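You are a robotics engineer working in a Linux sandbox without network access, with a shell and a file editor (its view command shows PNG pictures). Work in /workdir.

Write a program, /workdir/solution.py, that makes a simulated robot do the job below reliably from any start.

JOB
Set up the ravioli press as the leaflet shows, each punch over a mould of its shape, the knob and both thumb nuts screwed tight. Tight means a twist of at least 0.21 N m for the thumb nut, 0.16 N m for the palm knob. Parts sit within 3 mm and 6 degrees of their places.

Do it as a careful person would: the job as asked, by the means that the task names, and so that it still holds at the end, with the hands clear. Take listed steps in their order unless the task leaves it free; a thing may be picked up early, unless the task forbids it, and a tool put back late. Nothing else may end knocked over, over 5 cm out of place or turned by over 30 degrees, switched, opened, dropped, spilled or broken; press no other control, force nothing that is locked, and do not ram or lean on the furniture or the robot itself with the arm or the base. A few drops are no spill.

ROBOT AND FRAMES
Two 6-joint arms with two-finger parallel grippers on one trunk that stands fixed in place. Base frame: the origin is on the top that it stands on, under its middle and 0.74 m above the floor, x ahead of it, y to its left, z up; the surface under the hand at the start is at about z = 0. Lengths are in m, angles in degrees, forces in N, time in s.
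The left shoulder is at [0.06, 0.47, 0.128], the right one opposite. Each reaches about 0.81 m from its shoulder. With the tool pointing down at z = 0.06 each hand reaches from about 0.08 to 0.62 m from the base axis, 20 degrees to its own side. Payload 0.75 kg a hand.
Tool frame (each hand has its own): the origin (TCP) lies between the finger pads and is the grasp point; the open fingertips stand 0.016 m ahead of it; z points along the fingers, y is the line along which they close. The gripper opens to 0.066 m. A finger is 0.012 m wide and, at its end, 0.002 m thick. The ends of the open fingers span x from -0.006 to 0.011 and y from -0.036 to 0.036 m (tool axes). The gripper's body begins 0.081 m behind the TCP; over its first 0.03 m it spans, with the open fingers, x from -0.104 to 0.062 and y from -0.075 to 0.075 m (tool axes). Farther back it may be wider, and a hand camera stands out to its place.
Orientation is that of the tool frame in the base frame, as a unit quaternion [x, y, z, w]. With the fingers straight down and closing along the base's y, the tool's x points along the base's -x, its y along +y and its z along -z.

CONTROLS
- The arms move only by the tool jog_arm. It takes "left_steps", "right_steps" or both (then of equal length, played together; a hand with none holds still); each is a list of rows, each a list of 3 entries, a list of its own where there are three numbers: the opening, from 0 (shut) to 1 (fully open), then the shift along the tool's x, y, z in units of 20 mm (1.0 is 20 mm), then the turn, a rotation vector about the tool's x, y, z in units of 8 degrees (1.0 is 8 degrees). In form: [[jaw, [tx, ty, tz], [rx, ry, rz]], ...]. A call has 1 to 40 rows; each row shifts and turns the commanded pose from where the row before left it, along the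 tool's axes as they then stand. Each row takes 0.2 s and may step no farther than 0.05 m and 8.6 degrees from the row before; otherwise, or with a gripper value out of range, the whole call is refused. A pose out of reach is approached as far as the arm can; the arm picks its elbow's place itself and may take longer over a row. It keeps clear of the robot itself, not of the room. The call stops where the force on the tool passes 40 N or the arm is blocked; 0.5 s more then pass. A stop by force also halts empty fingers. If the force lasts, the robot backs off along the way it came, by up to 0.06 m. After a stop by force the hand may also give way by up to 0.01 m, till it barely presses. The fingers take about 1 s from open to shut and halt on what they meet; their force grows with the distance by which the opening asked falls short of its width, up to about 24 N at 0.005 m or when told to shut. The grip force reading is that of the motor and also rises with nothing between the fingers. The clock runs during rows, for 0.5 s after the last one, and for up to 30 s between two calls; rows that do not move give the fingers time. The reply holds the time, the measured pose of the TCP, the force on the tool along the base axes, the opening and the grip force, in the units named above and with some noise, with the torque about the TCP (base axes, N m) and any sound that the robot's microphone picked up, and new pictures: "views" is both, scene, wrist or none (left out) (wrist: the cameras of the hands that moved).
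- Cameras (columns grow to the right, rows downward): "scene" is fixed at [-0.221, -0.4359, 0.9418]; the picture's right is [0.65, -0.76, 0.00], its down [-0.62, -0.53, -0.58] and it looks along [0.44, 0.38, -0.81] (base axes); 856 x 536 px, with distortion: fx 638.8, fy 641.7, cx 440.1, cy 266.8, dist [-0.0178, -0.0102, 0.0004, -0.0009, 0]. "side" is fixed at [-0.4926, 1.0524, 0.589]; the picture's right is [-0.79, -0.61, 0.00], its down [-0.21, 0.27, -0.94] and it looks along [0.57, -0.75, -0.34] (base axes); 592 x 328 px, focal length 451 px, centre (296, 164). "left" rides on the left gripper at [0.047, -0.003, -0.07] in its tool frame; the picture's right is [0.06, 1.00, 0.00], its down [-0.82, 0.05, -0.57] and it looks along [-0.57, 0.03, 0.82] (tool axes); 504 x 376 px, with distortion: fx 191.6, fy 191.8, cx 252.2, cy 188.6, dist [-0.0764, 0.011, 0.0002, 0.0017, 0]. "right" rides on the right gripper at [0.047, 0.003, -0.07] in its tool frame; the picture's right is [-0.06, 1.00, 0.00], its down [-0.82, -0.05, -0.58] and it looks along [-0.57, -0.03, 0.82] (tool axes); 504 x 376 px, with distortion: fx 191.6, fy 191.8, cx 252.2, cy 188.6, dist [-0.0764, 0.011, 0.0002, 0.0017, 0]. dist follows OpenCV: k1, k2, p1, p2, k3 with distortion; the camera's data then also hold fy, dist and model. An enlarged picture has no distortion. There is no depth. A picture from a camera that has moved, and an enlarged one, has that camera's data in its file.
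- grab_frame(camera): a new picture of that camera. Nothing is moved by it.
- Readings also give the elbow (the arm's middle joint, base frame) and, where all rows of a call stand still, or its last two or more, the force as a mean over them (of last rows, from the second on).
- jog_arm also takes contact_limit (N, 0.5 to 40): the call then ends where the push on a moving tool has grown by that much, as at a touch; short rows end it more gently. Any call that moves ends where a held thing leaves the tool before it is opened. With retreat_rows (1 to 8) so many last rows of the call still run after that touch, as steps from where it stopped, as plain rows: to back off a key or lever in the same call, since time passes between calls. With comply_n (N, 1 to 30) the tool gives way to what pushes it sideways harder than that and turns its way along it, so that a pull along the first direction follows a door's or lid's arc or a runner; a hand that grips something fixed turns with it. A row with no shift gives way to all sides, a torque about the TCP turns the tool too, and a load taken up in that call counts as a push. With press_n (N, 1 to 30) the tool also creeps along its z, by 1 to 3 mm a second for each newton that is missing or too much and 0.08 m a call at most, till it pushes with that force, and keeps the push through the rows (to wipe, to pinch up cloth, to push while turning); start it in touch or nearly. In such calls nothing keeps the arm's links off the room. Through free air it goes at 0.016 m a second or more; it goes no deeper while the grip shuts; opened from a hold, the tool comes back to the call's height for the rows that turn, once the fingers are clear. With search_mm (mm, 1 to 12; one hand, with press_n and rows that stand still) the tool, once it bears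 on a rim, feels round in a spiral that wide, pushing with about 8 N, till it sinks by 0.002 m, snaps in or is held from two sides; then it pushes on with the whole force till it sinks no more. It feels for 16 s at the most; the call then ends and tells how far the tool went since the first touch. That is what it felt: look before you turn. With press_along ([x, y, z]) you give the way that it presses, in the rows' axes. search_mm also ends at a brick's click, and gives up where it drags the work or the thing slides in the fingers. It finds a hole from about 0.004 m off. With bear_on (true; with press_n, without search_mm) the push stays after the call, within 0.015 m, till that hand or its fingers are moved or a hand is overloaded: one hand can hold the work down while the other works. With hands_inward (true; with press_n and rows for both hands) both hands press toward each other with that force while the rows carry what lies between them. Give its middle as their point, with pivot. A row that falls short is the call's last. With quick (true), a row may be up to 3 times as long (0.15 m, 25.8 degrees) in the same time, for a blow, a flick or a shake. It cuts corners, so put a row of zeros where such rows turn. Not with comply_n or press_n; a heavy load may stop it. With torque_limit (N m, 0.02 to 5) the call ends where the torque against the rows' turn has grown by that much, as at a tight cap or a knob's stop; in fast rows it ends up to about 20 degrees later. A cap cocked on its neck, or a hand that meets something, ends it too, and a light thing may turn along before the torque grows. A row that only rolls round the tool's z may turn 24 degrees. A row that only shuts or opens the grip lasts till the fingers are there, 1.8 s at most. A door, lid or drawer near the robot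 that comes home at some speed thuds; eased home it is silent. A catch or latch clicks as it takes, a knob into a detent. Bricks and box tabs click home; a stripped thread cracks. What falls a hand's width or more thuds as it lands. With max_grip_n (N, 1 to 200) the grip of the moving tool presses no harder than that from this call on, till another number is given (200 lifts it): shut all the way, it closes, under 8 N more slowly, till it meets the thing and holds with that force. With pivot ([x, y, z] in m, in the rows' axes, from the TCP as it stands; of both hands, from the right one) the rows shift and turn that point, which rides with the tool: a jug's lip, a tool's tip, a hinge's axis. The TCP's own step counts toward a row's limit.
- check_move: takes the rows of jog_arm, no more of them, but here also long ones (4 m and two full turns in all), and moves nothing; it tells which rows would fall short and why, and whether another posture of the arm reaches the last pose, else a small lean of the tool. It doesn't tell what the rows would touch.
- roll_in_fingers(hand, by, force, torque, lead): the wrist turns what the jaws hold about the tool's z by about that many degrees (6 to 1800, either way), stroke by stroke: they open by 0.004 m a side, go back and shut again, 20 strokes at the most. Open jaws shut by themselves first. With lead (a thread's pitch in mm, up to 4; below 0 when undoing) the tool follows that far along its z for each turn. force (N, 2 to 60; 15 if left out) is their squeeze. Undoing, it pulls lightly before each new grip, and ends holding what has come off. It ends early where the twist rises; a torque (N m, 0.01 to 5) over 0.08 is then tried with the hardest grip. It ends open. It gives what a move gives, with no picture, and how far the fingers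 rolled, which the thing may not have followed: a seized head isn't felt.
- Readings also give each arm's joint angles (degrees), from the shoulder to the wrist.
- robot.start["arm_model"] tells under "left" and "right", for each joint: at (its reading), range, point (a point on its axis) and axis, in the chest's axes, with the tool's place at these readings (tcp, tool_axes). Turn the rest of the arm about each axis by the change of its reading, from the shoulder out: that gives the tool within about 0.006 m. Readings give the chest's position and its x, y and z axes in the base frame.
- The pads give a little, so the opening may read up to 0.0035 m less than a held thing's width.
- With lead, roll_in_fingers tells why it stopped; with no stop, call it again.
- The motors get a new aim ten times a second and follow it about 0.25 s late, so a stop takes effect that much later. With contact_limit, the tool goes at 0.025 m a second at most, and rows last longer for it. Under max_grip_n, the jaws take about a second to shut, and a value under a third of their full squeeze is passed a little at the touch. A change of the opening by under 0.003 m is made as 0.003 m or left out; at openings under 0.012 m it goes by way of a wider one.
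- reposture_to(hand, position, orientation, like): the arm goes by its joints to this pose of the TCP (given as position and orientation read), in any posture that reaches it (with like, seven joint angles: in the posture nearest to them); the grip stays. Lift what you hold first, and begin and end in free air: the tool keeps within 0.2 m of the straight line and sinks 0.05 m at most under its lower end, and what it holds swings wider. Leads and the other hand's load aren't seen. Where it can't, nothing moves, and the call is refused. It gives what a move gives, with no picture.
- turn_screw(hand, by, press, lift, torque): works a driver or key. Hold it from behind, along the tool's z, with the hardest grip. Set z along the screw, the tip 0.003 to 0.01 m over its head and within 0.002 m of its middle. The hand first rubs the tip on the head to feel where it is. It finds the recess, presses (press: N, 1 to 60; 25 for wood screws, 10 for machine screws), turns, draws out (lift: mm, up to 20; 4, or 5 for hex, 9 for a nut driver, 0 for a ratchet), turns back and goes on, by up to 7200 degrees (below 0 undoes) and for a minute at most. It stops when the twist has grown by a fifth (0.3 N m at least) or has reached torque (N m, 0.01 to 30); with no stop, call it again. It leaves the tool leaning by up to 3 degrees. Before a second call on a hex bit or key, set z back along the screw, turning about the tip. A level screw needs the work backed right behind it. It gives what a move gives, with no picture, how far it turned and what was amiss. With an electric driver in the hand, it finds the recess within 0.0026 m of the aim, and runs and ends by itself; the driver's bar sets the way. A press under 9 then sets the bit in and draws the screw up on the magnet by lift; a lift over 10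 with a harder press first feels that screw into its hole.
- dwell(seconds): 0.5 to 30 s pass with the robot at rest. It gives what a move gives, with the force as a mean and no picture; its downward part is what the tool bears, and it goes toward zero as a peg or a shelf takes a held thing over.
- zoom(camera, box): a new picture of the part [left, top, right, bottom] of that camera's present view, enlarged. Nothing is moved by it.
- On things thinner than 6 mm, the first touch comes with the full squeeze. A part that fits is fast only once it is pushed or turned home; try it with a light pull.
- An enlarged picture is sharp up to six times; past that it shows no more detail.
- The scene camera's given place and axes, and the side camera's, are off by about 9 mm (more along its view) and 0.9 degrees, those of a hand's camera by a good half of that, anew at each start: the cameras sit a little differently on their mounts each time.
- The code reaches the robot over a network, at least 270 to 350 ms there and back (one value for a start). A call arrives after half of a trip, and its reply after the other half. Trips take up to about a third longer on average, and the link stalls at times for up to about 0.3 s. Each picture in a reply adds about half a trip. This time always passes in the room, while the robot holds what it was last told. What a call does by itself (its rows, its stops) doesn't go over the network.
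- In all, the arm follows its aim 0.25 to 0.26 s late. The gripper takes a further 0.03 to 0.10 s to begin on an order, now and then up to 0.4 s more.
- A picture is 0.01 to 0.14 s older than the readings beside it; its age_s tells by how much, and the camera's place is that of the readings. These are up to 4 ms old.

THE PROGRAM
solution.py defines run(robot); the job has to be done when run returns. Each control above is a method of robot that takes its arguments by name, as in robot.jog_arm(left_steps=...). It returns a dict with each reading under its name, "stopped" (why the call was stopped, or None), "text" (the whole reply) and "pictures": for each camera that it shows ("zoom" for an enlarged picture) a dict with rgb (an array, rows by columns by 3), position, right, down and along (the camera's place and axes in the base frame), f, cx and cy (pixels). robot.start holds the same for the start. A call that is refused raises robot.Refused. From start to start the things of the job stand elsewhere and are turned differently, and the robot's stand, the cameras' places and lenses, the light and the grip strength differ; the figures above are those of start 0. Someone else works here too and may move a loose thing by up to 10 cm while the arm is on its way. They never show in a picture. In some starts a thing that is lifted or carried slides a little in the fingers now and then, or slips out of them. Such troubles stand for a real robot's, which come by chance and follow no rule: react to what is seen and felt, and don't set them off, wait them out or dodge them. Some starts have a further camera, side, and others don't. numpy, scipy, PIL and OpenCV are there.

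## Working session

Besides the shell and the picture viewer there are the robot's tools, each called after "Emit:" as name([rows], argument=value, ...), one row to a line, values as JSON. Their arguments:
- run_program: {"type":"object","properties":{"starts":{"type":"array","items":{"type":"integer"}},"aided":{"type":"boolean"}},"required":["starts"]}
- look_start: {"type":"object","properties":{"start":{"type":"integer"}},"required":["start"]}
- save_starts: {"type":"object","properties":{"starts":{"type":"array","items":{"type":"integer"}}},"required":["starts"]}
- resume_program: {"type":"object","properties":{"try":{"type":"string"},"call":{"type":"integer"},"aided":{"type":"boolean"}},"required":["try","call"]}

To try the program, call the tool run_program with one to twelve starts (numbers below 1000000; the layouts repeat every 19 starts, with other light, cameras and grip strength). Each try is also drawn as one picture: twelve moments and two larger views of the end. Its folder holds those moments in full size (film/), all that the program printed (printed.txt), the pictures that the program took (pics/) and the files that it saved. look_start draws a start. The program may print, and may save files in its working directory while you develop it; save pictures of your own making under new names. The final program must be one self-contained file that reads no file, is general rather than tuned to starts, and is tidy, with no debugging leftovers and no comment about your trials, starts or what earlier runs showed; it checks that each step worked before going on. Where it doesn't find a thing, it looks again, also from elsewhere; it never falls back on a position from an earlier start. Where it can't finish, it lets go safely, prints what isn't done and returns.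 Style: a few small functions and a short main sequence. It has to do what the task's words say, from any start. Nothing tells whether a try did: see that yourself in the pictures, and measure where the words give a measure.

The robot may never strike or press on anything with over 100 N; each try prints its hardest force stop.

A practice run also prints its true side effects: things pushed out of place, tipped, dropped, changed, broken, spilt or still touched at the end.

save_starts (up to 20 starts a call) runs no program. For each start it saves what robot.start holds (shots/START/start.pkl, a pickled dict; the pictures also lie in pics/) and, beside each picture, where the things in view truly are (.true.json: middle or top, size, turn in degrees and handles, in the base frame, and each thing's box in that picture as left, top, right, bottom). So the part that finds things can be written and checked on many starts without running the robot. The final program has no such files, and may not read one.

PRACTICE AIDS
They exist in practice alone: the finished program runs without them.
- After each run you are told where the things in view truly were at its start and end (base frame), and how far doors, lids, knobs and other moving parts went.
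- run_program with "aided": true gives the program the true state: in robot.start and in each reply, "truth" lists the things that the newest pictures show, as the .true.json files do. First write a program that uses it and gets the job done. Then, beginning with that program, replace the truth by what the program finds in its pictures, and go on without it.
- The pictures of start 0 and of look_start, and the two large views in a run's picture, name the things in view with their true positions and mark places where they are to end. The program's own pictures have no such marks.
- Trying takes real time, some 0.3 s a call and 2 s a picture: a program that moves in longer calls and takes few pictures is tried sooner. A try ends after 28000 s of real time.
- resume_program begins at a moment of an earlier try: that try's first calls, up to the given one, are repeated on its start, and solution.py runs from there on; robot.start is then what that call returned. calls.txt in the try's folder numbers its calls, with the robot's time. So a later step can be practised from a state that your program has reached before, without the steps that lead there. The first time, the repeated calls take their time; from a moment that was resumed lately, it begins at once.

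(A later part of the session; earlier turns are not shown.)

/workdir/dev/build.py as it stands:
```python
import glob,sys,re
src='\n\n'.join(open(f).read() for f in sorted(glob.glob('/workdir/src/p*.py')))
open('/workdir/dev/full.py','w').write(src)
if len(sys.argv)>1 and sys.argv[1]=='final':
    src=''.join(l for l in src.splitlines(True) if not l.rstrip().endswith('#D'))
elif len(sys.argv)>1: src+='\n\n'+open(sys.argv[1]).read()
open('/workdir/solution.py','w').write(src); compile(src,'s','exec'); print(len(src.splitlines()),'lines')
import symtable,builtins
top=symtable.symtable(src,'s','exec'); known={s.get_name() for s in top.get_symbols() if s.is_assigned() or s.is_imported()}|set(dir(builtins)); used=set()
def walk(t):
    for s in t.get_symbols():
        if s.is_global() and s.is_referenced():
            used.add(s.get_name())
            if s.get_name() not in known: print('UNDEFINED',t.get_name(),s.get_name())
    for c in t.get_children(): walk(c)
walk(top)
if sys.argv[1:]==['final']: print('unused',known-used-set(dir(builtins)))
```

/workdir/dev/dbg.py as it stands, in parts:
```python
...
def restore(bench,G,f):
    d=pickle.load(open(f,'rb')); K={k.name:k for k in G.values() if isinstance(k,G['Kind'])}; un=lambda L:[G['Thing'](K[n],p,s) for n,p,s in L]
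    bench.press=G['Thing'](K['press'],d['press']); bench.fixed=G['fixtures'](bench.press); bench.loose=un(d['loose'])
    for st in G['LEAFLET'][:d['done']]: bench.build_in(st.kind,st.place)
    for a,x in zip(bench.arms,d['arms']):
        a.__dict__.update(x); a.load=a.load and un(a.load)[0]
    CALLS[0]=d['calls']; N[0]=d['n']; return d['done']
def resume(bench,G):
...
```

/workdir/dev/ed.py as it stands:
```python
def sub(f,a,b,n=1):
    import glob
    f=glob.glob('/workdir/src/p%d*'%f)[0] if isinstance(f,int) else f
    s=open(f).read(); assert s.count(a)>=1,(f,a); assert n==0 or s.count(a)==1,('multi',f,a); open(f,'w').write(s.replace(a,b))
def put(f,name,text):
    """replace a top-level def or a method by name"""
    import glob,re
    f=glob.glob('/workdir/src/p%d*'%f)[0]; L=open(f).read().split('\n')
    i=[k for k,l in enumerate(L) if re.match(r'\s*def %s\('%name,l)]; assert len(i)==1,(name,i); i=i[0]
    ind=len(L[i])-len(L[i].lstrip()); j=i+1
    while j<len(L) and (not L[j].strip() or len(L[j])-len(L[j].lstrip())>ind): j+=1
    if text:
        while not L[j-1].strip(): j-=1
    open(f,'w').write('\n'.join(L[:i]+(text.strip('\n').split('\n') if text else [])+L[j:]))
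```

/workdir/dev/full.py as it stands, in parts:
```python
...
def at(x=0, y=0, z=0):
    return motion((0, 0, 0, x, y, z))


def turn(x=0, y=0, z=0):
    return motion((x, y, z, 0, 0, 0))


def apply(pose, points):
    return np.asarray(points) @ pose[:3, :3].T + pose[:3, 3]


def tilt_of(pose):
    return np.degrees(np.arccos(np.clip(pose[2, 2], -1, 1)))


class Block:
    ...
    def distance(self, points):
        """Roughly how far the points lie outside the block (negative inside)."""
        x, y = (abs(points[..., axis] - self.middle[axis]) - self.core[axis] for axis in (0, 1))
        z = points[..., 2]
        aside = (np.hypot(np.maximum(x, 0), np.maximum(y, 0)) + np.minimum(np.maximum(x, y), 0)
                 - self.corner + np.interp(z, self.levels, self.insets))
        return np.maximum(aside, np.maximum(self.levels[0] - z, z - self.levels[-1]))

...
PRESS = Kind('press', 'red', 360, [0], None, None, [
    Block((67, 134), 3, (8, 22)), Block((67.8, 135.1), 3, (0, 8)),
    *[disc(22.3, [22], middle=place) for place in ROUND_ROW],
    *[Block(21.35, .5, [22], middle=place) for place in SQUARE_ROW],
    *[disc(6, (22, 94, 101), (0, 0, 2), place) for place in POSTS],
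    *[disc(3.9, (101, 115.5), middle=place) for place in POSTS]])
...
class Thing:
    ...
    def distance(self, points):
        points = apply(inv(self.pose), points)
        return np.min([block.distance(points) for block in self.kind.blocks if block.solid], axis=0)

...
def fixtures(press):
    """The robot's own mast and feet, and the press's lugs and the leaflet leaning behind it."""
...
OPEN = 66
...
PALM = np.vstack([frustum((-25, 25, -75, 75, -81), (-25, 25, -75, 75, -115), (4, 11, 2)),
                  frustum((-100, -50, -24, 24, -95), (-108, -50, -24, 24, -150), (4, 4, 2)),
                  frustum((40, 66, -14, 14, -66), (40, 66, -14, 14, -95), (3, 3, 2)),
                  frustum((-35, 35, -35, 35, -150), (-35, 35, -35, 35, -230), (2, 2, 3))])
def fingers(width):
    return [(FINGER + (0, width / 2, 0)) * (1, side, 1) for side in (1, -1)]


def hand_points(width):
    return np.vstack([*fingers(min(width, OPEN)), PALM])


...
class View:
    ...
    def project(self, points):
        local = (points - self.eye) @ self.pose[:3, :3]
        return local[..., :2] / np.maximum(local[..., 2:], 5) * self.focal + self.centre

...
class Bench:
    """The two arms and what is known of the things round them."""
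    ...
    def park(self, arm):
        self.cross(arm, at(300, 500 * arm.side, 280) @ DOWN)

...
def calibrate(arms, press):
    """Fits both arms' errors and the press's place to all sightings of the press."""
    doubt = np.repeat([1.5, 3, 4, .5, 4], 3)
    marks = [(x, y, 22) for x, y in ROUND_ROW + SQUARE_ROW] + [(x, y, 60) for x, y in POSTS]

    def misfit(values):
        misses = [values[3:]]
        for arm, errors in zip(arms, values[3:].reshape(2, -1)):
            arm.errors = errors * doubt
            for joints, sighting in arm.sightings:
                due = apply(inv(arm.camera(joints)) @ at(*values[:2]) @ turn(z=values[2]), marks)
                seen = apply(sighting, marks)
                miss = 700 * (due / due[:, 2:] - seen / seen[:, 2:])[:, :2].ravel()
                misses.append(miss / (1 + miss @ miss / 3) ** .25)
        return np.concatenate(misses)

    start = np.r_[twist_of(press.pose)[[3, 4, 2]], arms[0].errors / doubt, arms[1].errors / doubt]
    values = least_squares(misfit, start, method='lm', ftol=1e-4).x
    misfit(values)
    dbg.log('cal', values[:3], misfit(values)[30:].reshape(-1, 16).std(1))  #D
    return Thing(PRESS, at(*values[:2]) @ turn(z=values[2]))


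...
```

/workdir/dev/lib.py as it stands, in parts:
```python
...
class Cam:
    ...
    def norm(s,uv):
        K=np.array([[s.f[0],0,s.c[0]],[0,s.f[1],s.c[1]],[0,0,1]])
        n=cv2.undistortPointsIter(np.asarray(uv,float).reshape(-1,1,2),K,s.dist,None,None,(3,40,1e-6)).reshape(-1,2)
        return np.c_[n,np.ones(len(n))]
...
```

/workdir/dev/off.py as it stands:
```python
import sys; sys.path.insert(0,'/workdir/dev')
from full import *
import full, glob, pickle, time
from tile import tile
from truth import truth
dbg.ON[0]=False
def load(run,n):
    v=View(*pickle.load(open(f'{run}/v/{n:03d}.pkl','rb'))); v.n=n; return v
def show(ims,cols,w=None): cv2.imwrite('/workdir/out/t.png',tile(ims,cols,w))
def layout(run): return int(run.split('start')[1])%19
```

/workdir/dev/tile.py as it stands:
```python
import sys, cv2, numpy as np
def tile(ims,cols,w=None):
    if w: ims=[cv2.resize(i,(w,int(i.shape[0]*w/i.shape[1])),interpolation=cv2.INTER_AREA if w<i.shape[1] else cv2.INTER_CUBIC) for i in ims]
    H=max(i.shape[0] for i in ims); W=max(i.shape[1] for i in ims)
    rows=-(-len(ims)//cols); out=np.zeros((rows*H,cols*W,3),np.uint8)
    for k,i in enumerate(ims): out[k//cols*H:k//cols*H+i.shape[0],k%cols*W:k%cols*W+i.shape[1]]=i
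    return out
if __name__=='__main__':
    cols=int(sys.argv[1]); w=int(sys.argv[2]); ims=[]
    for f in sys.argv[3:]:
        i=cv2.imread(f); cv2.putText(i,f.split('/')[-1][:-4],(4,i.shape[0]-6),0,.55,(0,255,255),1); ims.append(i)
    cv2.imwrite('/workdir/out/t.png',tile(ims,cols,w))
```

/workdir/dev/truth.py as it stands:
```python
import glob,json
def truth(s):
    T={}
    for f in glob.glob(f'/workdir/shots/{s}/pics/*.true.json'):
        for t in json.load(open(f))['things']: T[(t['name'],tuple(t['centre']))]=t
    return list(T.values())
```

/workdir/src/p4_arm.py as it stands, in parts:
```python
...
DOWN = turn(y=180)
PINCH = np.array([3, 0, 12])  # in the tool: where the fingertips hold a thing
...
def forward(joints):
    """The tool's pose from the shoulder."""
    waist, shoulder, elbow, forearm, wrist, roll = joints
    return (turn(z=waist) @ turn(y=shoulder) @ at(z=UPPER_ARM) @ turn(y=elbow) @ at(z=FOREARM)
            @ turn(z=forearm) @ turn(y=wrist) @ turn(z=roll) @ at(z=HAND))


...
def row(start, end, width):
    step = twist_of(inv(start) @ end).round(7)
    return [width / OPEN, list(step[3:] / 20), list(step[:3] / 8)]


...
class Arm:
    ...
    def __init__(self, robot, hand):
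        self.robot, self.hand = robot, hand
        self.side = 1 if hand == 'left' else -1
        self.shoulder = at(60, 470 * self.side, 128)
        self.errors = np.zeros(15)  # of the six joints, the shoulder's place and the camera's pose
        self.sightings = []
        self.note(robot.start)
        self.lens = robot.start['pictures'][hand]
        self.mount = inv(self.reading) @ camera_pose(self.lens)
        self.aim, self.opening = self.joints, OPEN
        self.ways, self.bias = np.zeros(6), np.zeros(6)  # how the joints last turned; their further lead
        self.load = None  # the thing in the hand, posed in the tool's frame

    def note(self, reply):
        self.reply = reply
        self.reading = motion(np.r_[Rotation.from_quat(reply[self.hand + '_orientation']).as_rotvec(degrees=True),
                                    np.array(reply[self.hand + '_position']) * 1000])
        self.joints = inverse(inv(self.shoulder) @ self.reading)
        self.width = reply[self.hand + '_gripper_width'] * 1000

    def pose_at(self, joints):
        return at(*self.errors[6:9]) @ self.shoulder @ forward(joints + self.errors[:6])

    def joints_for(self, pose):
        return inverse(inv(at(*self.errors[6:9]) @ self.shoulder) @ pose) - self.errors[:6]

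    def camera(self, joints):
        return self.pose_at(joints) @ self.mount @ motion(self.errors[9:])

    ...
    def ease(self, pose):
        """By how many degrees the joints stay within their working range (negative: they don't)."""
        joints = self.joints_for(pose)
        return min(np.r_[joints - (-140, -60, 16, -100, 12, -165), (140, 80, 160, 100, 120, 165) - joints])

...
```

View /workdir/out/t.png

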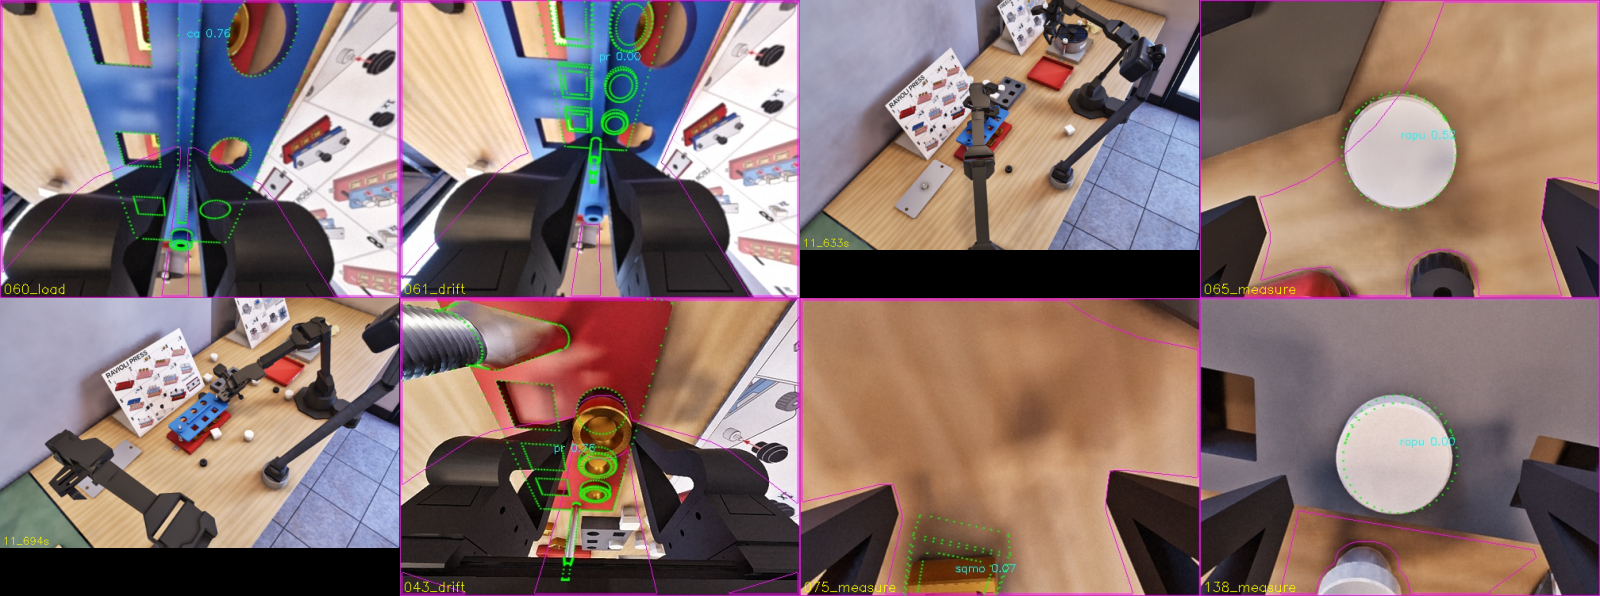

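```bash
cd /workdir && python dev/sm.py runs/016_start85 132 142 found | cut -c1-110 | tail -7;  python dev/sm.py runs/016_start85 176 296 'settle|found|travel|drift' | cut -c1-80 | awk '/sink/{l=$0;next}{if(l)print l; l="";print}' ; echo; python dev/sm.py runs/016_start83 338 351 found | grep settle | cut -c1-125| head -5; echo; for s in 69 78 83 85; do awk '/plan/{k=$4 $5} /sink/ && k~/mould/{gsub(/[][]/," "); printf "%.1f,%.1f,%.1f ", $6,$7,$8} /SEAT/&&k~/mould/{printf "|"}' runs/016_start$s/log.txt | cut -c1-300; echo; done
```

```text
136 settle 0 [-1.1 0.5 15.2] [-0.6 -0.2 -0.3] [0.0 0.1 0.0 -0.3 -0.1 0.0] [1.0 1.0]
137 settle 1 [0.8 1.8 0.1] [0.4 -0.3 0.0] [0.2 -0.0 0.1 -0.4 -0.2 -0.0] [1.0 1.0]
137 settle 0 [0.8 1.8 4.1] [0.4 -0.3 0.0] [0.2 -0.0 0.1 -0.4 -0.2 -0.0] [1.0 1.0]
138 settle 1 [0.4 0.3 -0.8] [-0.1 -0.2 -0.1] [0.2 0.1 -0.0 -0.5 -0.3 0.1] [1.0 1.0]
139 grip 43.20 [-0.1 -0.2 -0.1 0.3 0.5 1.2]
140 travel left 80 [408.3 63.2 64.9] [-48.8 49.4 53.1 -3.3 72.7 44.6]
142 load 40 0.96 [0.1 -0.1 -0.1 -0.1 0.1 0.2] 43.20
184 sink -1 18.26 [0.3 -0.9 3.2] [-0.4 -0.3 -0.1] 11.90
187 load 46 0.95 [-0.0 -0.1 -0.0 -0.1 -0.4 -0.0] 43.20
198 sink -1 18.67 [1.0 -1.7 3.3] [-0.8 -0.8 -0.0] 8.60
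201 load 48 0.95 [0.0 0.1 -0.0 -0.1 -0.3 0.1] 43.20
210 sink -1 21.59 [1.0 -1.2 3.1] [-0.7 -0.5 0.0] 18.50
213 load 50 0.97 [-0.2 0.1 -0.0 0.2 -0.3 0.0] 43.20
226 sink -1 19.52 [0.3 -0.9 3.3] [-0.8 -0.5 -0.2] 22.30
228 SETBACK round mould it did not go in
231 load 52 0.95 [-0.1 -0.4 -0.0 0.1 -0.3 -0.3] 43.20
234 sink -1 0.59 [0.7 -0.4 0.1] [-0.9 -0.4 -0.1] 8.60
268 plan round mould [150.1 -48.9 9.8] 0.38 ((6.83), 'left', 0)
270 measure 0.85 [0.5 -0.9 -0.4] 0.27
274 grip 43.50 [-0.0 0.1 -0.5 0.4 0.3 0.8]
277 load 68 0.98 [0.2 -0.2 -0.2 -0.2 -0.2 0.2] 43.50
291 sink -1 19.23 [0.6 -0.7 1.9 ] [-0.2 -0.3 -0.0] 17.70
296 SEAT 70 round mould 0.94 [-0.0 0.3 -0.1 0.3 0.6 -1.0]
296 SAVED 296 590.50 3
296 plan square mould [286.6 -273.4 9.7] 0.67 ((7.01), 'right', 0)

338 settle 1 [2.8 1.8 40.8] [1.9 0.7 0.2] [-0.0 2.1 1.9 0.5 -2.8 -0.4] [1.0 1.0]
339 settle 2 [2.9 1.6 39.9] [1.9 0.6 0.2] [1.9 6.2 5.6 -0.2 -8.1 0.8] [1.0 1.0]
340 settle 3 [2.6 2.0 39.5] [1.7 0.6 0.2 ] [4.0 10.4 9.2 -0.9 -13.3 2.2] [1.0 1.0]
341 settle 4 [2.6 2.0 39.5] [1.7 0.6 0.2 ] [5.7 14.5 12.8 -1.6 -18.4 3.2] [1.0 1.0]
342 settle 5 [2.6 2.0 39.5] [1.7 0.6 0.2 ] [7.4 18.6 16.4 -2.3 -23.5 4.3] [1.0 1.0]

0.8,-0.7,1.3 0.7,-0.7,1.4 0.7,0.4,1.2 0.7,0.3,1.2 0.8,0.4,1.1 0.8,0.4,1.3 0.6,0.4,1.1 0.8,0.5,1.1 0.9,0.4,1.1 0.6,0.5,1.1 0.6,0.5,1.1 0.8,0.5,1.2 |0.1,-0.4,1.4 0.4,0.0,1.4 0.9,0.2,1.4 0.9,0.3,1.4 0.9,0.4,1.3 0.9,0.3,1.3 0.8,0.2,1.4 0.9,0.3,1.3 1.0,0.4,1.2 0.9,0.4,1.2 |1.4,1.3,1.7 1.2,1.0,1.6 1.1,0.6

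-0.2,0.7,-0.3 |-0.1,0.0,-0.0 |-0.0,0.7,0.4 |-0.4,0.5,0.6 |-0.1,-0.0,1.2 -0.2,-0.1,1.2 -0.2,0.2,1.1 -0.1,0.2,1.0 0.6,0.9,1.2 0.5,1.2,1.0 |-0.8,0.2,-2.8 |

0.4,-0.4,3.3 0.9,0.4,3.5 0.6,0.9,3.0 0.9,0.9,2.9 1.1,0.9,3.0 1.0,0.6,2.6 |-0.1,1.1,3.3 0.1,1.2,3.2 0.1,1.4,3.2 0.3,1.5,3.0 0.2,1.4,3.1 1.2,0.8,3.3 0.9,0.6,3.0 1.1,0.7,3.0 1.1,0.6,2.9 1.0,0.8,2.9 1.1,0.8,3.0 |0.6,0.3,1.6 0.4,0.7,1.6 0.0,-0.0,1.8 0.1,0.0,1.8 0.1,0.3,1.8 0.6,1.3,1.4 0.7,1.4,1.4 0.4,0.9

0.3,-0.2,3.3 0.3,-0.1,3.4 0.4,-0.1,3.3 0.4,-0.1,3.3 0.5,-0.0,3.5 1.8,0.6,3.0 1.2,0.1,3.0 1.2,0.1,2.9 1.3,0.1,3.0 1.0,0.0,2.7 1.3,0.0,2.8 |0.7,-0.1,2.1 0.7,0.1,1.4 0.7,-0.0,1.4 0.8,-0.0,1.4 0.8,0.0,1.4 0.8,0.1,1.4 0.8,0.3,1.4 0.8,0.3,1.3 0.8,0.3,1.3 0.8,0.3,1.3 |-0.1,-0.8,6.4 1.1,-1.6,3.5 1.3,-1.8,3.
```

```bash
cd /workdir && cat > /tmp/a.py <<'E'
import sys,re; sys.path.insert(0,'/workdir/dev')
from off import *
class R: start=pickle.load(open('shots/0/start.pkl','rb'))
ims=[]
for s in (69,78,83,85):
    run=f'runs/016_start{s}'; b=Bench(R); dbg.restore(b,vars(full),sorted(glob.glob(run+'/s/5?.pkl'))[0]); raw={int(r[0]):r for r in np.loadtxt(run+'/raw.txt')}
    print(s,[a.errors[12:].round(1) for a in b.arms],end=' ')
    for l in open(run+'/log.txt'):
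        if ' plan ' in l: k=l
        if 'sink' in l and 'mould' in k and float(l.split()[4])>=18:
            r=raw[int(l[1:].split()[0])]; a=b.arms[int(r[1]<0)]; P=a.pose_at(r[9:15])
            print(a.hand[0],'%.1f'%apply(P,np.vstack(fingers(r[15])))[:,2].min(),'(%.0f)'%(180-tilt_of(P)),end=' ')
    print()
    n=int(sorted(glob.glob(run+'/d/*load*'))[0].split('/')[-1][:3]); v=load(run,n); im=cv2.resize(v.rgb[:,:,::-1].astype(np.uint8),None,fx=2,fy=2)
    im=(255*(im/255)**.6).astype(np.uint8)
    for f in v.args[2]:
        for p in v.project(f[:30]): cv2.circle(im,tuple((p*2).astype(int).tolist()),2,(0,255,0),-1)
    ims.append(im[230:650,130:900])
show(ims,2)
E
python /tmp/a.py
```

```text
69 [array([ 1.6, -0.9,  3.6]), array([-1.5, -0.4, -4.8])] r 23.2 (2) r 23.6 (5) r 24.0 (17) 
78 [array([ 4.8, -4.7, -5.1]), array([-5.1,  3.6,  1. ])] 
83 [array([-5.1, -6.3, -2.6]), array([ 2.4, -0.8,  3.4])] r 24.7 (18) r 24.4 (5) r 24.3 (5) r 24.7 (16) r 24.0 (1) 
85 [array([  0.2,   2.8, -13.4]), array([-1.9,  5.3, -2.6])] r 25.8 (2) r 25.7 (2) r 25.7 (5) l 24.6 (5) l 24.5 (5) l 24.7 (5) l 24.8 (5) l 24.6 (5) l 24.5 (5) l 24.3 (0) r 25.2 (2) r 25.4 (1) r 25.4 (11) 
```

View /workdir/out/t.png

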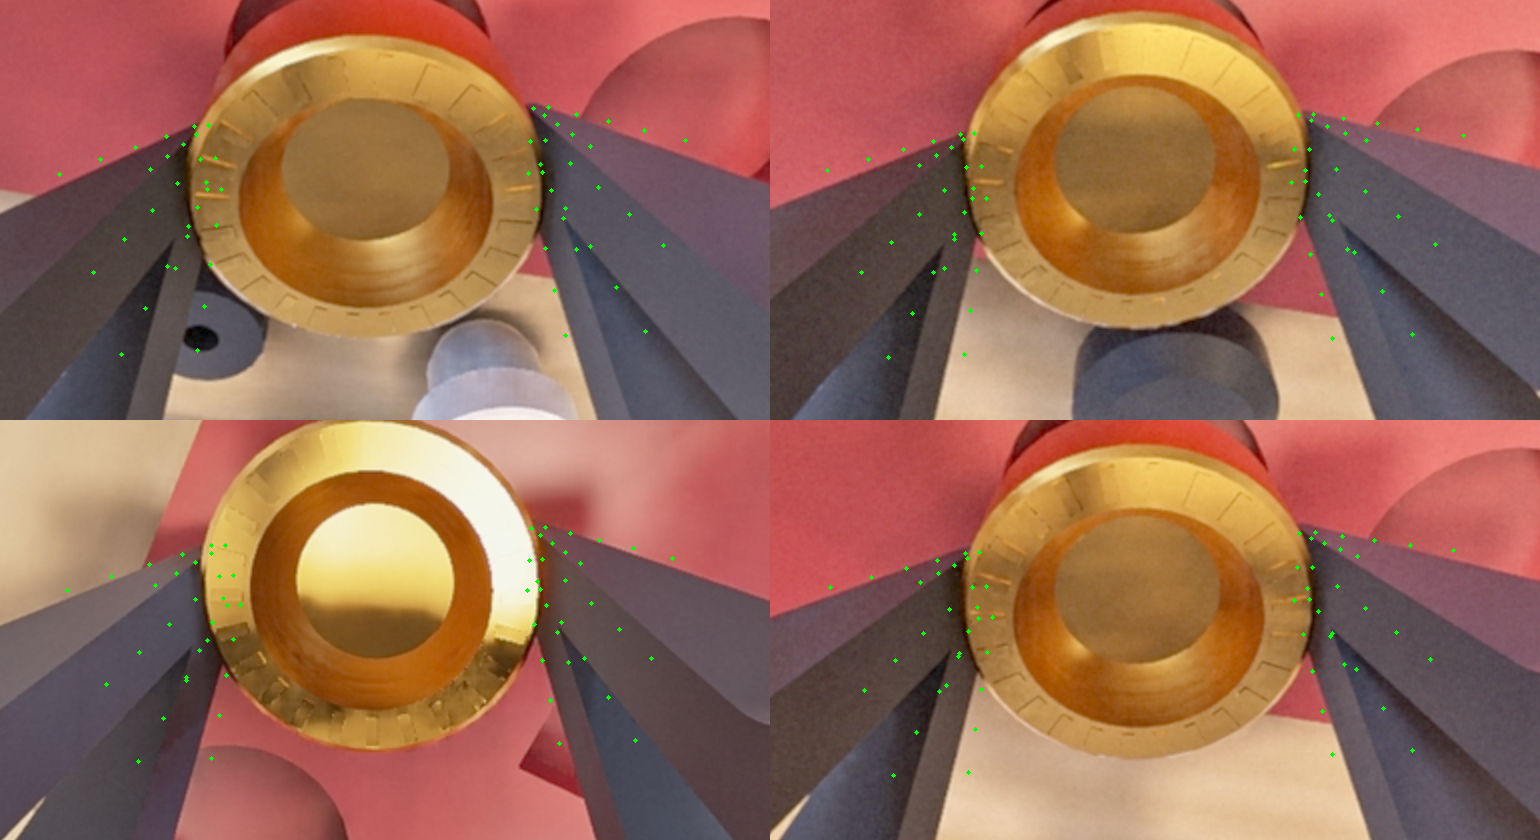

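```bash
cd /workdir && cat > dev/cal2.py <<'E'
import sys,re; sys.path.insert(0,'/workdir/dev')
from off import *
import inspect
class R: start=pickle.load(open('shots/0/start.pkl','rb'))
src=inspect.getsource(full.calibrate)
for name,dbt in (('now','np.repeat([1.5, 3, 4, .5, 4], 3)'),('sh1','np.repeat([1.5, 3, 1, .5, 5], 3)'),('sh.2','np.repeat([1.5, 3, .2, .5, 5], 3)'),('z0','np.r_[1.5,.3,.3,3,3,3,2,2,.1,.5,.5,.5,5,5,7]')):
  exec(re.sub(r'doubt = .*','doubt = '+dbt,src,1),vars(full)); print(name)
  for s in (69,78,83,85):
    run=f'runs/016_start{s}'; b=Bench(R); dbg.restore(b,vars(full),sorted(glob.glob(run+'/s/5?.pkl'))[0]); raw={int(r[0]):r for r in np.loadtxt(run+'/raw.txt')}
    full.calibrate(b.arms,b.press); H=[[],[]]; lo=[99,99]
    for l in open(run+'/log.txt'):
        if ' plan ' in l: k=l
        if 'sink' in l and 'mould' in k:
            r=raw[int(l[1:].split()[0])]; i=int(r[1]<0); z=apply(b.arms[i].pose_at(r[9:15]),np.vstack(fingers(r[15])))[:,2].min()
            if z>15: lo[i]=min(lo[i],z)
            if float(l.split()[4])>=18: H[i].append(z)
    for i in (0,1):
        if lo[i]<99: print('  ',s,i,'%.1f %.1f lo %.1f'%(np.mean(H[i] or [0]),np.std(H[i] or [0]),lo[i]),b.arms[i].errors[[1,2,4,6,7,8,14]].round(1))
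E
python dev/cal2.py; python - <<'E'
import pickle
print([ (pickle.load(open(f'/workdir/shots/{s}/start.pkl','rb'))['chest position']) for s in (1,2,3,4,5)])
E
```

```text
now
   69 1 23.6 0.3 lo 23.1 [-0.4  0.4  1.3 -0.5  2.2 -0.6 -4.8]
   78 1 0.0 0.0 lo 22.9 [-0.1 -0.1  2.1  0.1 -0.4 -0.4  1. ]
   83 1 24.4 0.3 lo 24.0 [-0.5  0.6  1.9 -0.2 -1.1  0.7  3.4]
   85 0 24.6 0.2 lo 24.3 [ -0.3   0.5   1.5   0.3  -0.4   1.6 -13.4]
   85 1 25.5 0.2 lo 25.2 [-0.6  0.5 -0.6 -0.3  0.4  1.4 -2.6]
sh1
   69 1 23.7 0.4 lo 23.3 [-0.4  0.5  1.3 -0.   0.6 -0.1 -4.5]
   78 1 0.0 0.0 lo 23.1 [-0.1 -0.1  2.1  0.  -0.2 -0.1  1.1]
   83 1 24.2 0.3 lo 23.7 [-0.5  0.5  1.9 -0.  -0.2  0.1  3.2]
   85 0 23.0 0.2 lo 22.7 [ -0.1   0.3   1.5   0.   -0.2   0.2 -14.6]
   85 1 24.2 0.2 lo 23.9 [-0.5  0.3 -0.6 -0.   0.2  0.2 -3.5]
sh.2
   69 1 23.8 0.4 lo 23.3 [-0.4  0.5  1.2 -0.   0.  -0.  -4.4]
   78 1 0.0 0.0 lo 23.2 [-0.1 -0.1  2.1  0.  -0.  -0.   1.2]
   83 1 24.2 0.3 lo 23.6 [-0.5  0.5  2.  -0.  -0.   0.   3.1]
   85 0 22.8 0.2 lo 22.6 [ -0.1   0.3   1.5   0.   -0.    0.  -14.7]
   85 1 24.1 0.2 lo 23.8 [-0.5  0.3 -0.6 -0.   0.   0.  -3.6]
z0
   69 1 22.3 0.2 lo 22.1 [-0.1  0.3  1.4 -0.1  1.4 -0.  -5.8]
   78 1 0.0 0.0 lo 23.2 [-0.1 -0.1  2.1  0.  -0.4 -0.   1.2]
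   83 1 22.3 0.2 lo 22.1 [-0.2  0.3  2.  -0.1 -0.6 -0.   1.6]
   85 0 22.1 0.2 lo 21.8 [  0.    0.2   1.6   0.1  -0.5  -0.  -15.4]
   85 1 22.3 0.2 lo 21.9 [-0.2  0.1 -0.5 -0.1  0.5  0.  -5.2]
[[-0.0, -0.0001, 0.128], [-0.0001, 0.0, 0.1281], [0.0001, 0.0002, 0.1282], [-0.0002, 0.0, 0.1281], [-0.0001, 0.0001, 0.1281]]/workdir/dev/cal2.py:7: DeprecationWarning: 'count' is passed as positional argument
  exec(re.sub(r'doubt = .*','doubt = '+dbt,src,1),vars(full)); print(name)
```

```bash
cd /workdir && python - <<'E'
import sys; sys.path.insert(0,'dev')
from ed import *
sub(4,"np.zeros(15)  # of the six joints, the shoulder's place and the camera's pose","np.zeros(12)  # of the six joints and of the camera's pose")
sub(4,"return at(*self.errors[6:9]) @ self.shoulder @","return self.shoulder @")
sub(4,"inv(at(*self.errors[6:9]) @ self.shoulder)","inv(self.shoulder)")
sub(4,"self.errors[9:]","self.errors[6:]")
sub(5,"np.repeat([1.5, 3, 4, .5, 4], 3)","np.array([1.5, .25, .25, 3, 3, 3, .5, .5, .5, 5, 5, 7])")
sub('dev/dbg.py',"    CALLS[0]=d['calls']","""    if len(a.errors)==15:
        for a in bench.arms: a.errors=np.delete(a.errors,[6,7,8])
        bench.press=G['Thing'](bench.press.kind,G['calibrate'](bench.arms,bench.press).pose)
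    CALLS[0]=d['calls']""")
E
for s in 69 78 83 85; do awk '/plan/{k=$4} (k~/carrier|top/) && /grip|load|travel|settle 0/' runs/016_start$s/log.txt | grep -A3 grip | grep -v '^--' | sed -E 's/^\[([0-9]+) [0-9]+s\]/\1/; s/ +/ /g' | cut -c1-75 | paste -sd' '; done
cat > dev/x.py <<'E'
def run(robot):
    import pickle
    bench = Bench(robot)
    arm = bench.arms[1]
    bench.park(bench.arms[0]); bench.park(arm)
    rng = np.random.default_rng(0); out = []
    while len(out) < 700:
        mast = len(out) % 3 == 0
        r, a = (rng.uniform(70, 170), rng.uniform(-100, 30)) if mast else (rng.uniform(105, 220), rng.uniform(-20, 100))
        p = np.array([0, 0, 0] if mast else [60, -470, 0]) + turn(z=a)[:3, 0] * r + (0, 0, rng.uniform(8, 40))
        pose = at(*p) @ turn(z=rng.uniform(0, 360)) @ turn(y=rng.uniform(-36, 36)) @ DOWN @ at(*-PINCH)
        if arm.ease(pose) < 0 or arm.ease(at(z=60) @ pose) < 0: continue
        way = [forward(j) for j in np.linspace(arm.aim, arm.joints_for(at(z=60) @ pose), 3)] + [forward(arm.joints_for(pose))]
        reply = robot.check_move(right_steps=[row(a, b, OPEN) for a, b in zip(way, way[1:])])
        out.append((mast, pose, arm.joints_for(pose), {k: v for k, v in reply.items() if k != 'pictures'}))
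    pickle.dump(out, open('cm.pkl', 'wb'))
E
python dev/build.py dev/x.py
```

```text
308 grip 7.80 [ 0.72 -0.19 -0.11 -0.36 0.09 -0.3 ] 309 travel left 100 [377.99 -4.91 164.64] [-54.9 56.52 20.42 -3.6 95.37 34. 311 load 60 0.76 [-0.6 -0.06 -0.13 0.47 -0.42 -0.43] 7.80 312 settle 0 [ 1.57 2.02 13.8 ] [-0.66 0.32 -1. ] [ 0.3 -0.35 -0.23 -0.63 0 503 grip 27.40 [ 0.04 -0.05 -0.17 -0.24 -0.32 -1.26] 504 travel left 260 [378.07 -4.6 162.58] [-55.78 54.1 25.29 -0.97 91.61 19. 506 load 88 0.67 [ 0.59 0.48 -0.08 -0.22 0.09 -0.53] 27.40 507 settle 0 [4.4 3.27 3.82] [ 0.85 -0.71 0.37] [ 0.11 -0.2 -0.06 0.98 0.03
278 grip 7.80 [ 0.53 0.43 -0.18 0.25 0.41 0.22] 279 travel left 100 [378.64 -4.54 164.1 ] [-53.85 53.61 27.28 -4.44 91.98 3 281 load 60 0.76 [-7.73 -0.42 0.37 0.14 -2.05 -0.13] 7.50 282 settle 0 [3.35 0.86 9.26] [-7.17 -0.17 0.71] [ 0.38 0.12 -0.34 0.07 0.3
310 grip 7.70 [-0.06 0.03 -0.14 -0.59 -0.5 -0.26] 311 travel left 160 [373.06 -4.36 164.64] [-55.46 55.94 22.76 -2.17 93.86 3 313 load 62 0.63 [-0.21 -0.1 0.4 -0.02 -0.36 0.04] 7.70 314 settle 0 [1.23 0.98 6.67] [ 0.64 -0.38 1.01] [-0.01 0.38 -0.35 0.51 0.1
473 grip 7.70 [ 0.03 0.25 0.08 -0.39 -0.52 -1.01] 474 travel left 120 [377.48 1.5 165.35] [-54.65 54.62 24.49 -5.07 92.87 37. 476 load 105 0.78 [ 0.13 0.48 -0.34 0.04 0.02 -0.36] 7.70 477 settle 0 [5.04 4.22 6.68] [1.05 0.17 0.03] [ 0.62 0.45 -0.25 0.49 -0.13
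1034 lines
```

Emit:
run_program(starts=[83])

```text
start 83: the program ran to its end; ended at 238 s after 702 calls; force stops 0; side effects: none; picture: runs/018_start83/film.png
truly, at the start (base frame, m): round mould middle [0.144, -0.004, 0.01], turned -108.0 degrees; round punch middle [0.63, -0.394, 0.019], turned -117.0 degrees; round mould middle [0.319, -0.21, 0.01], turned -20.0 degrees; round punch middle [0.18, -0.407, 0.019], turned -13.0 degrees; round mould middle [0.616, -0.258, 0.01], turned 162.0 degrees; round punch middle [0.183, -0.086, 0.019], turned 72.0 degrees; square mould middle [0.094, -0.217, 0.01], turned 46.0 degrees; square punch middle [0.545, -0.245, 0.019], turned 7.0 degrees; square mould middle [0.238, -0.206, 0.01], turned -97.0 degrees; square punch middle [0.292, -0.003, 0.019], turned 67.0 degrees; square mould middle [0.193, -0.306, 0.01], turned 24.0 degrees; square punch middle [0.357, -0.386, 0.019], turned -135.0 degrees; punch carrier middle [0.356, 0.326, 0.011], turned -82.0 degrees; top plate middle [0.511, 0.381, 0.019], turned 95.0 degrees; coil spring middle [0.197, 0.063, 0.025], turned -86.0 degrees; coil spring middle [0.149, 0.291, 0.025], turned 47.0 degrees
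truly, at the end (base frame, m): round mould middle [0.144, -0.004, 0.01], turned -108.0 degrees; round punch middle [0.63, -0.394, 0.019], turned -117.0 degrees; round mould middle [0.319, -0.21, 0.01], turned -20.0 degrees; round punch middle [0.18, -0.407, 0.019], turned -13.0 degrees; round mould middle [0.616, -0.258, 0.01], turned 162.0 degrees; round punch middle [0.183, -0.086, 0.019], turned 72.0 degrees; square mould middle [0.094, -0.217, 0.01], turned 46.0 degrees; square punch middle [0.545, -0.245, 0.019], turned 7.0 degrees; square mould middle [0.238, -0.206, 0.01], turned -97.0 degrees; square punch middle [0.292, -0.003, 0.019], turned 67.0 degrees; square mould middle [0.193, -0.306, 0.01], turned 24.0 degrees; square punch middle [0.357, -0.386, 0.019], turned -135.0 degrees; punch carrier middle [0.356, 0.326, 0.011], turned -82.0 degrees; top plate middle [0.511, 0.381, 0.019], turned 95.0 degrees; coil spring middle [0.197, 0.063, 0.025], turned -86.0 degrees; coil spring middle [0.149, 0.291, 0.025], turned 47.0 degrees
```

```bash
cd /workdir && cat > /tmp/a.py <<'E'
import sys,re,collections; sys.path.insert(0,'/workdir/dev')
from off import *
D=pickle.load(open('runs/018_start83/cm.pkl','rb'))
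C=collections.Counter((m,re.sub(r'[\d.]+','#',r['text'])[:150]) for m,p,j,r in D)
for k,v in C.most_common(8): print(v,k)
fx=fixtures(Thing(PRESS,at(380)))
im=np.full((500,1500,3),255,np.uint8)
for m,p,j,r in D:
    bad='short' in r['text'] or 'itself' in r['text']; col=(0,0,255) if bad else (0,160,0)
    H=apply(p,hand_points(60)); g=np.min([f.distance(H) for f in fx[:4]],axis=0)
    cv2.circle(im,(int(150+g[-len(PALM):].min()*3)+500*m,int(400-g[:-len(PALM)].min()*3)),2,col,-1)
    if not m: cv2.circle(im,(int(1000+(j[2]-120)*12),int(480-j[4]*4)),2,col,-1)
for x in (150,650): cv2.line(im,(x,0),(x,500),(0,0,0)); [cv2.line(im,(x+30*k,395),(x+30*k,405),(0,0,0)) for k in range(10)]
cv2.line(im,(0,400),(1000,400),(0,0,0)); cv2.imwrite('out/t.png',im)
E
python /tmp/a.py
```

```text
221 (False, 'every row is in reach')
168 (True, 'every row is in reach')
148 (False, "right hand would fall short: row # (row #: the arm would meet the robot's body; short by # m and # degrees; no clear posture reaches the last pose fro")
96 (False, "right hand would fall short: row #, # (row #: the arm would meet the robot's body; short by # m and # degrees; no clear posture reaches the last pose ")
34 (True, "right hand would fall short: row # (row #: the arm would meet the robot's body; short by # m and # degrees; no clear posture reaches the last pose fro")
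30 (True, "right hand would fall short: row #, # (row #: the arm would meet the robot's body; short by # m and # degrees; no clear posture reaches the last pose ")
1 (True, "right hand would fall short: row #, # (row #: the arm would meet the robot's body; short by # m and # degrees; another posture of the arm reaches the ")
1 (False, "right hand would fall short: row # (row #: the arm would meet the robot's body; short by # m and # degrees; another posture of the arm reaches the las")
```

View /workdir/out/t.png

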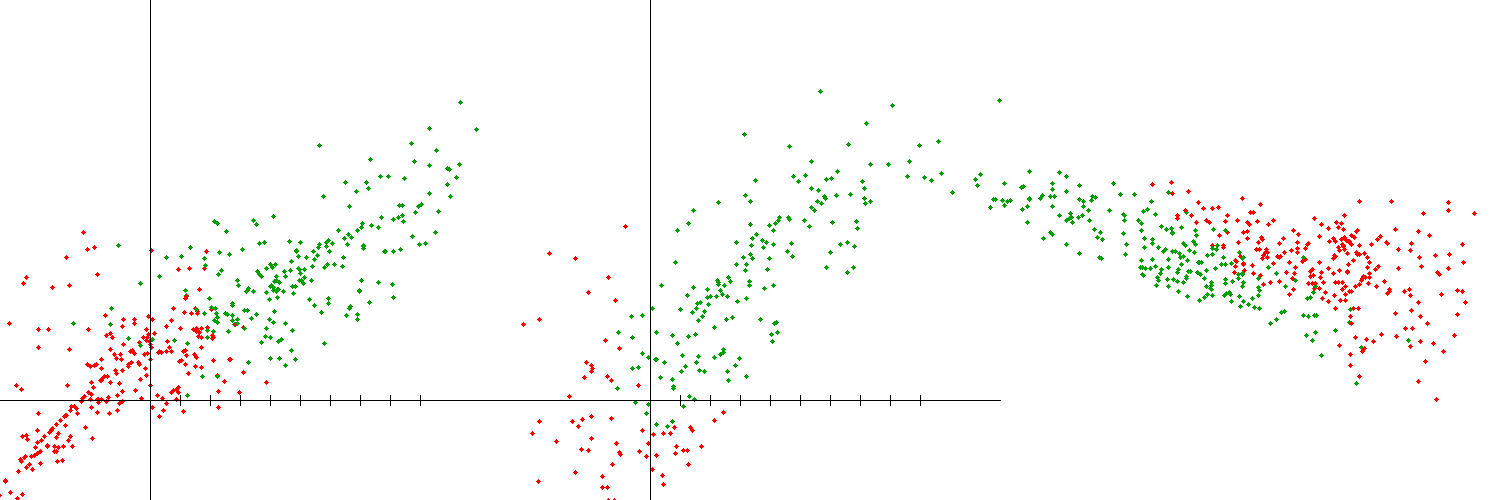

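```bash
cd /workdir && python - <<'E'
import numpy as np,glob
a=np.vstack([np.loadtxt(f) for f in glob.glob('runs/01[46]_*/raw.txt')]); F=np.linalg.norm(a[:,16:19],axis=1); e=a[:,11]
for lo,hi in ((10,16),(16,19),(19,22),(22,26),(26,32),(32,45),(45,180)):
    m=(e>=lo)&(e<hi)
    if m.any(): print(lo,hi,m.sum(),np.percentile(F[m],[50,90,100]).round())
E
python dev/sm.py runs/016_start78 303 306 found | cut -c1-200; tail -4 runs/016_start78/raw.txt | cut -d' ' -f1,4-6,10-12,17-;  grep -h "SEAT.*spring" runs/016*/log.txt | wc -l; python dev/tile.py 5 320 $(for s in 78 83 85; do grep "SEAT.*spring" runs/016_start$s/log.txt | head -1 | awk -v s=$s '{printf "runs/016_start%s/d/%03d_seat.jpg runs/016_start%s/d/%03d_measure.jpg ",s,$4,s,$4-2}'; done) runs/016_start69/d/0{63,64,88,89}_*
```

```text
10 16 27 [17. 26. 37.]
16 19 7 [24. 27. 29.]
19 22 20 [16. 26. 29.]
22 26 117 [14. 27. 31.]
26 32 272 [13. 24. 30.]
32 45 423 [11. 22. 27.]
45 180 1586 [ 7. 14. 28.]
303 settle 13 [-4.7 1.8 -2.9] [-0.0 0.3 -0.0] [0.5 0.1 -0.4 0.3 1.2 0.6] [-1.0 -1.0]
304 SETBACK carrier the hand did not get to its place
304 travel left 180 [373.4 -5.0 175.8] [-55.7 59.3 14.5 -0.6 105.2 37.1]
305 !! jog_arm stopped in row 5 (left hand): the force on the tool passed its limit at 40 N (the readings are from after the stop); the commanded pose is now the measured one | 
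302.000 -54.986 60.387 14.075 -55.538 62.061 14.931 17.400 -32.700 1.100
303.000 -54.935 60.266 13.833 -55.668 62.085 14.510 -2.300 -5.600 -13.400
304.000 -54.781 60.119 13.844 -55.680 61.956 14.510 -3.500 -4.400 -13.700
305.000 -54.986 59.447 13.844 -55.708 61.980 14.510 7.000 -9.300 1.400
8
```

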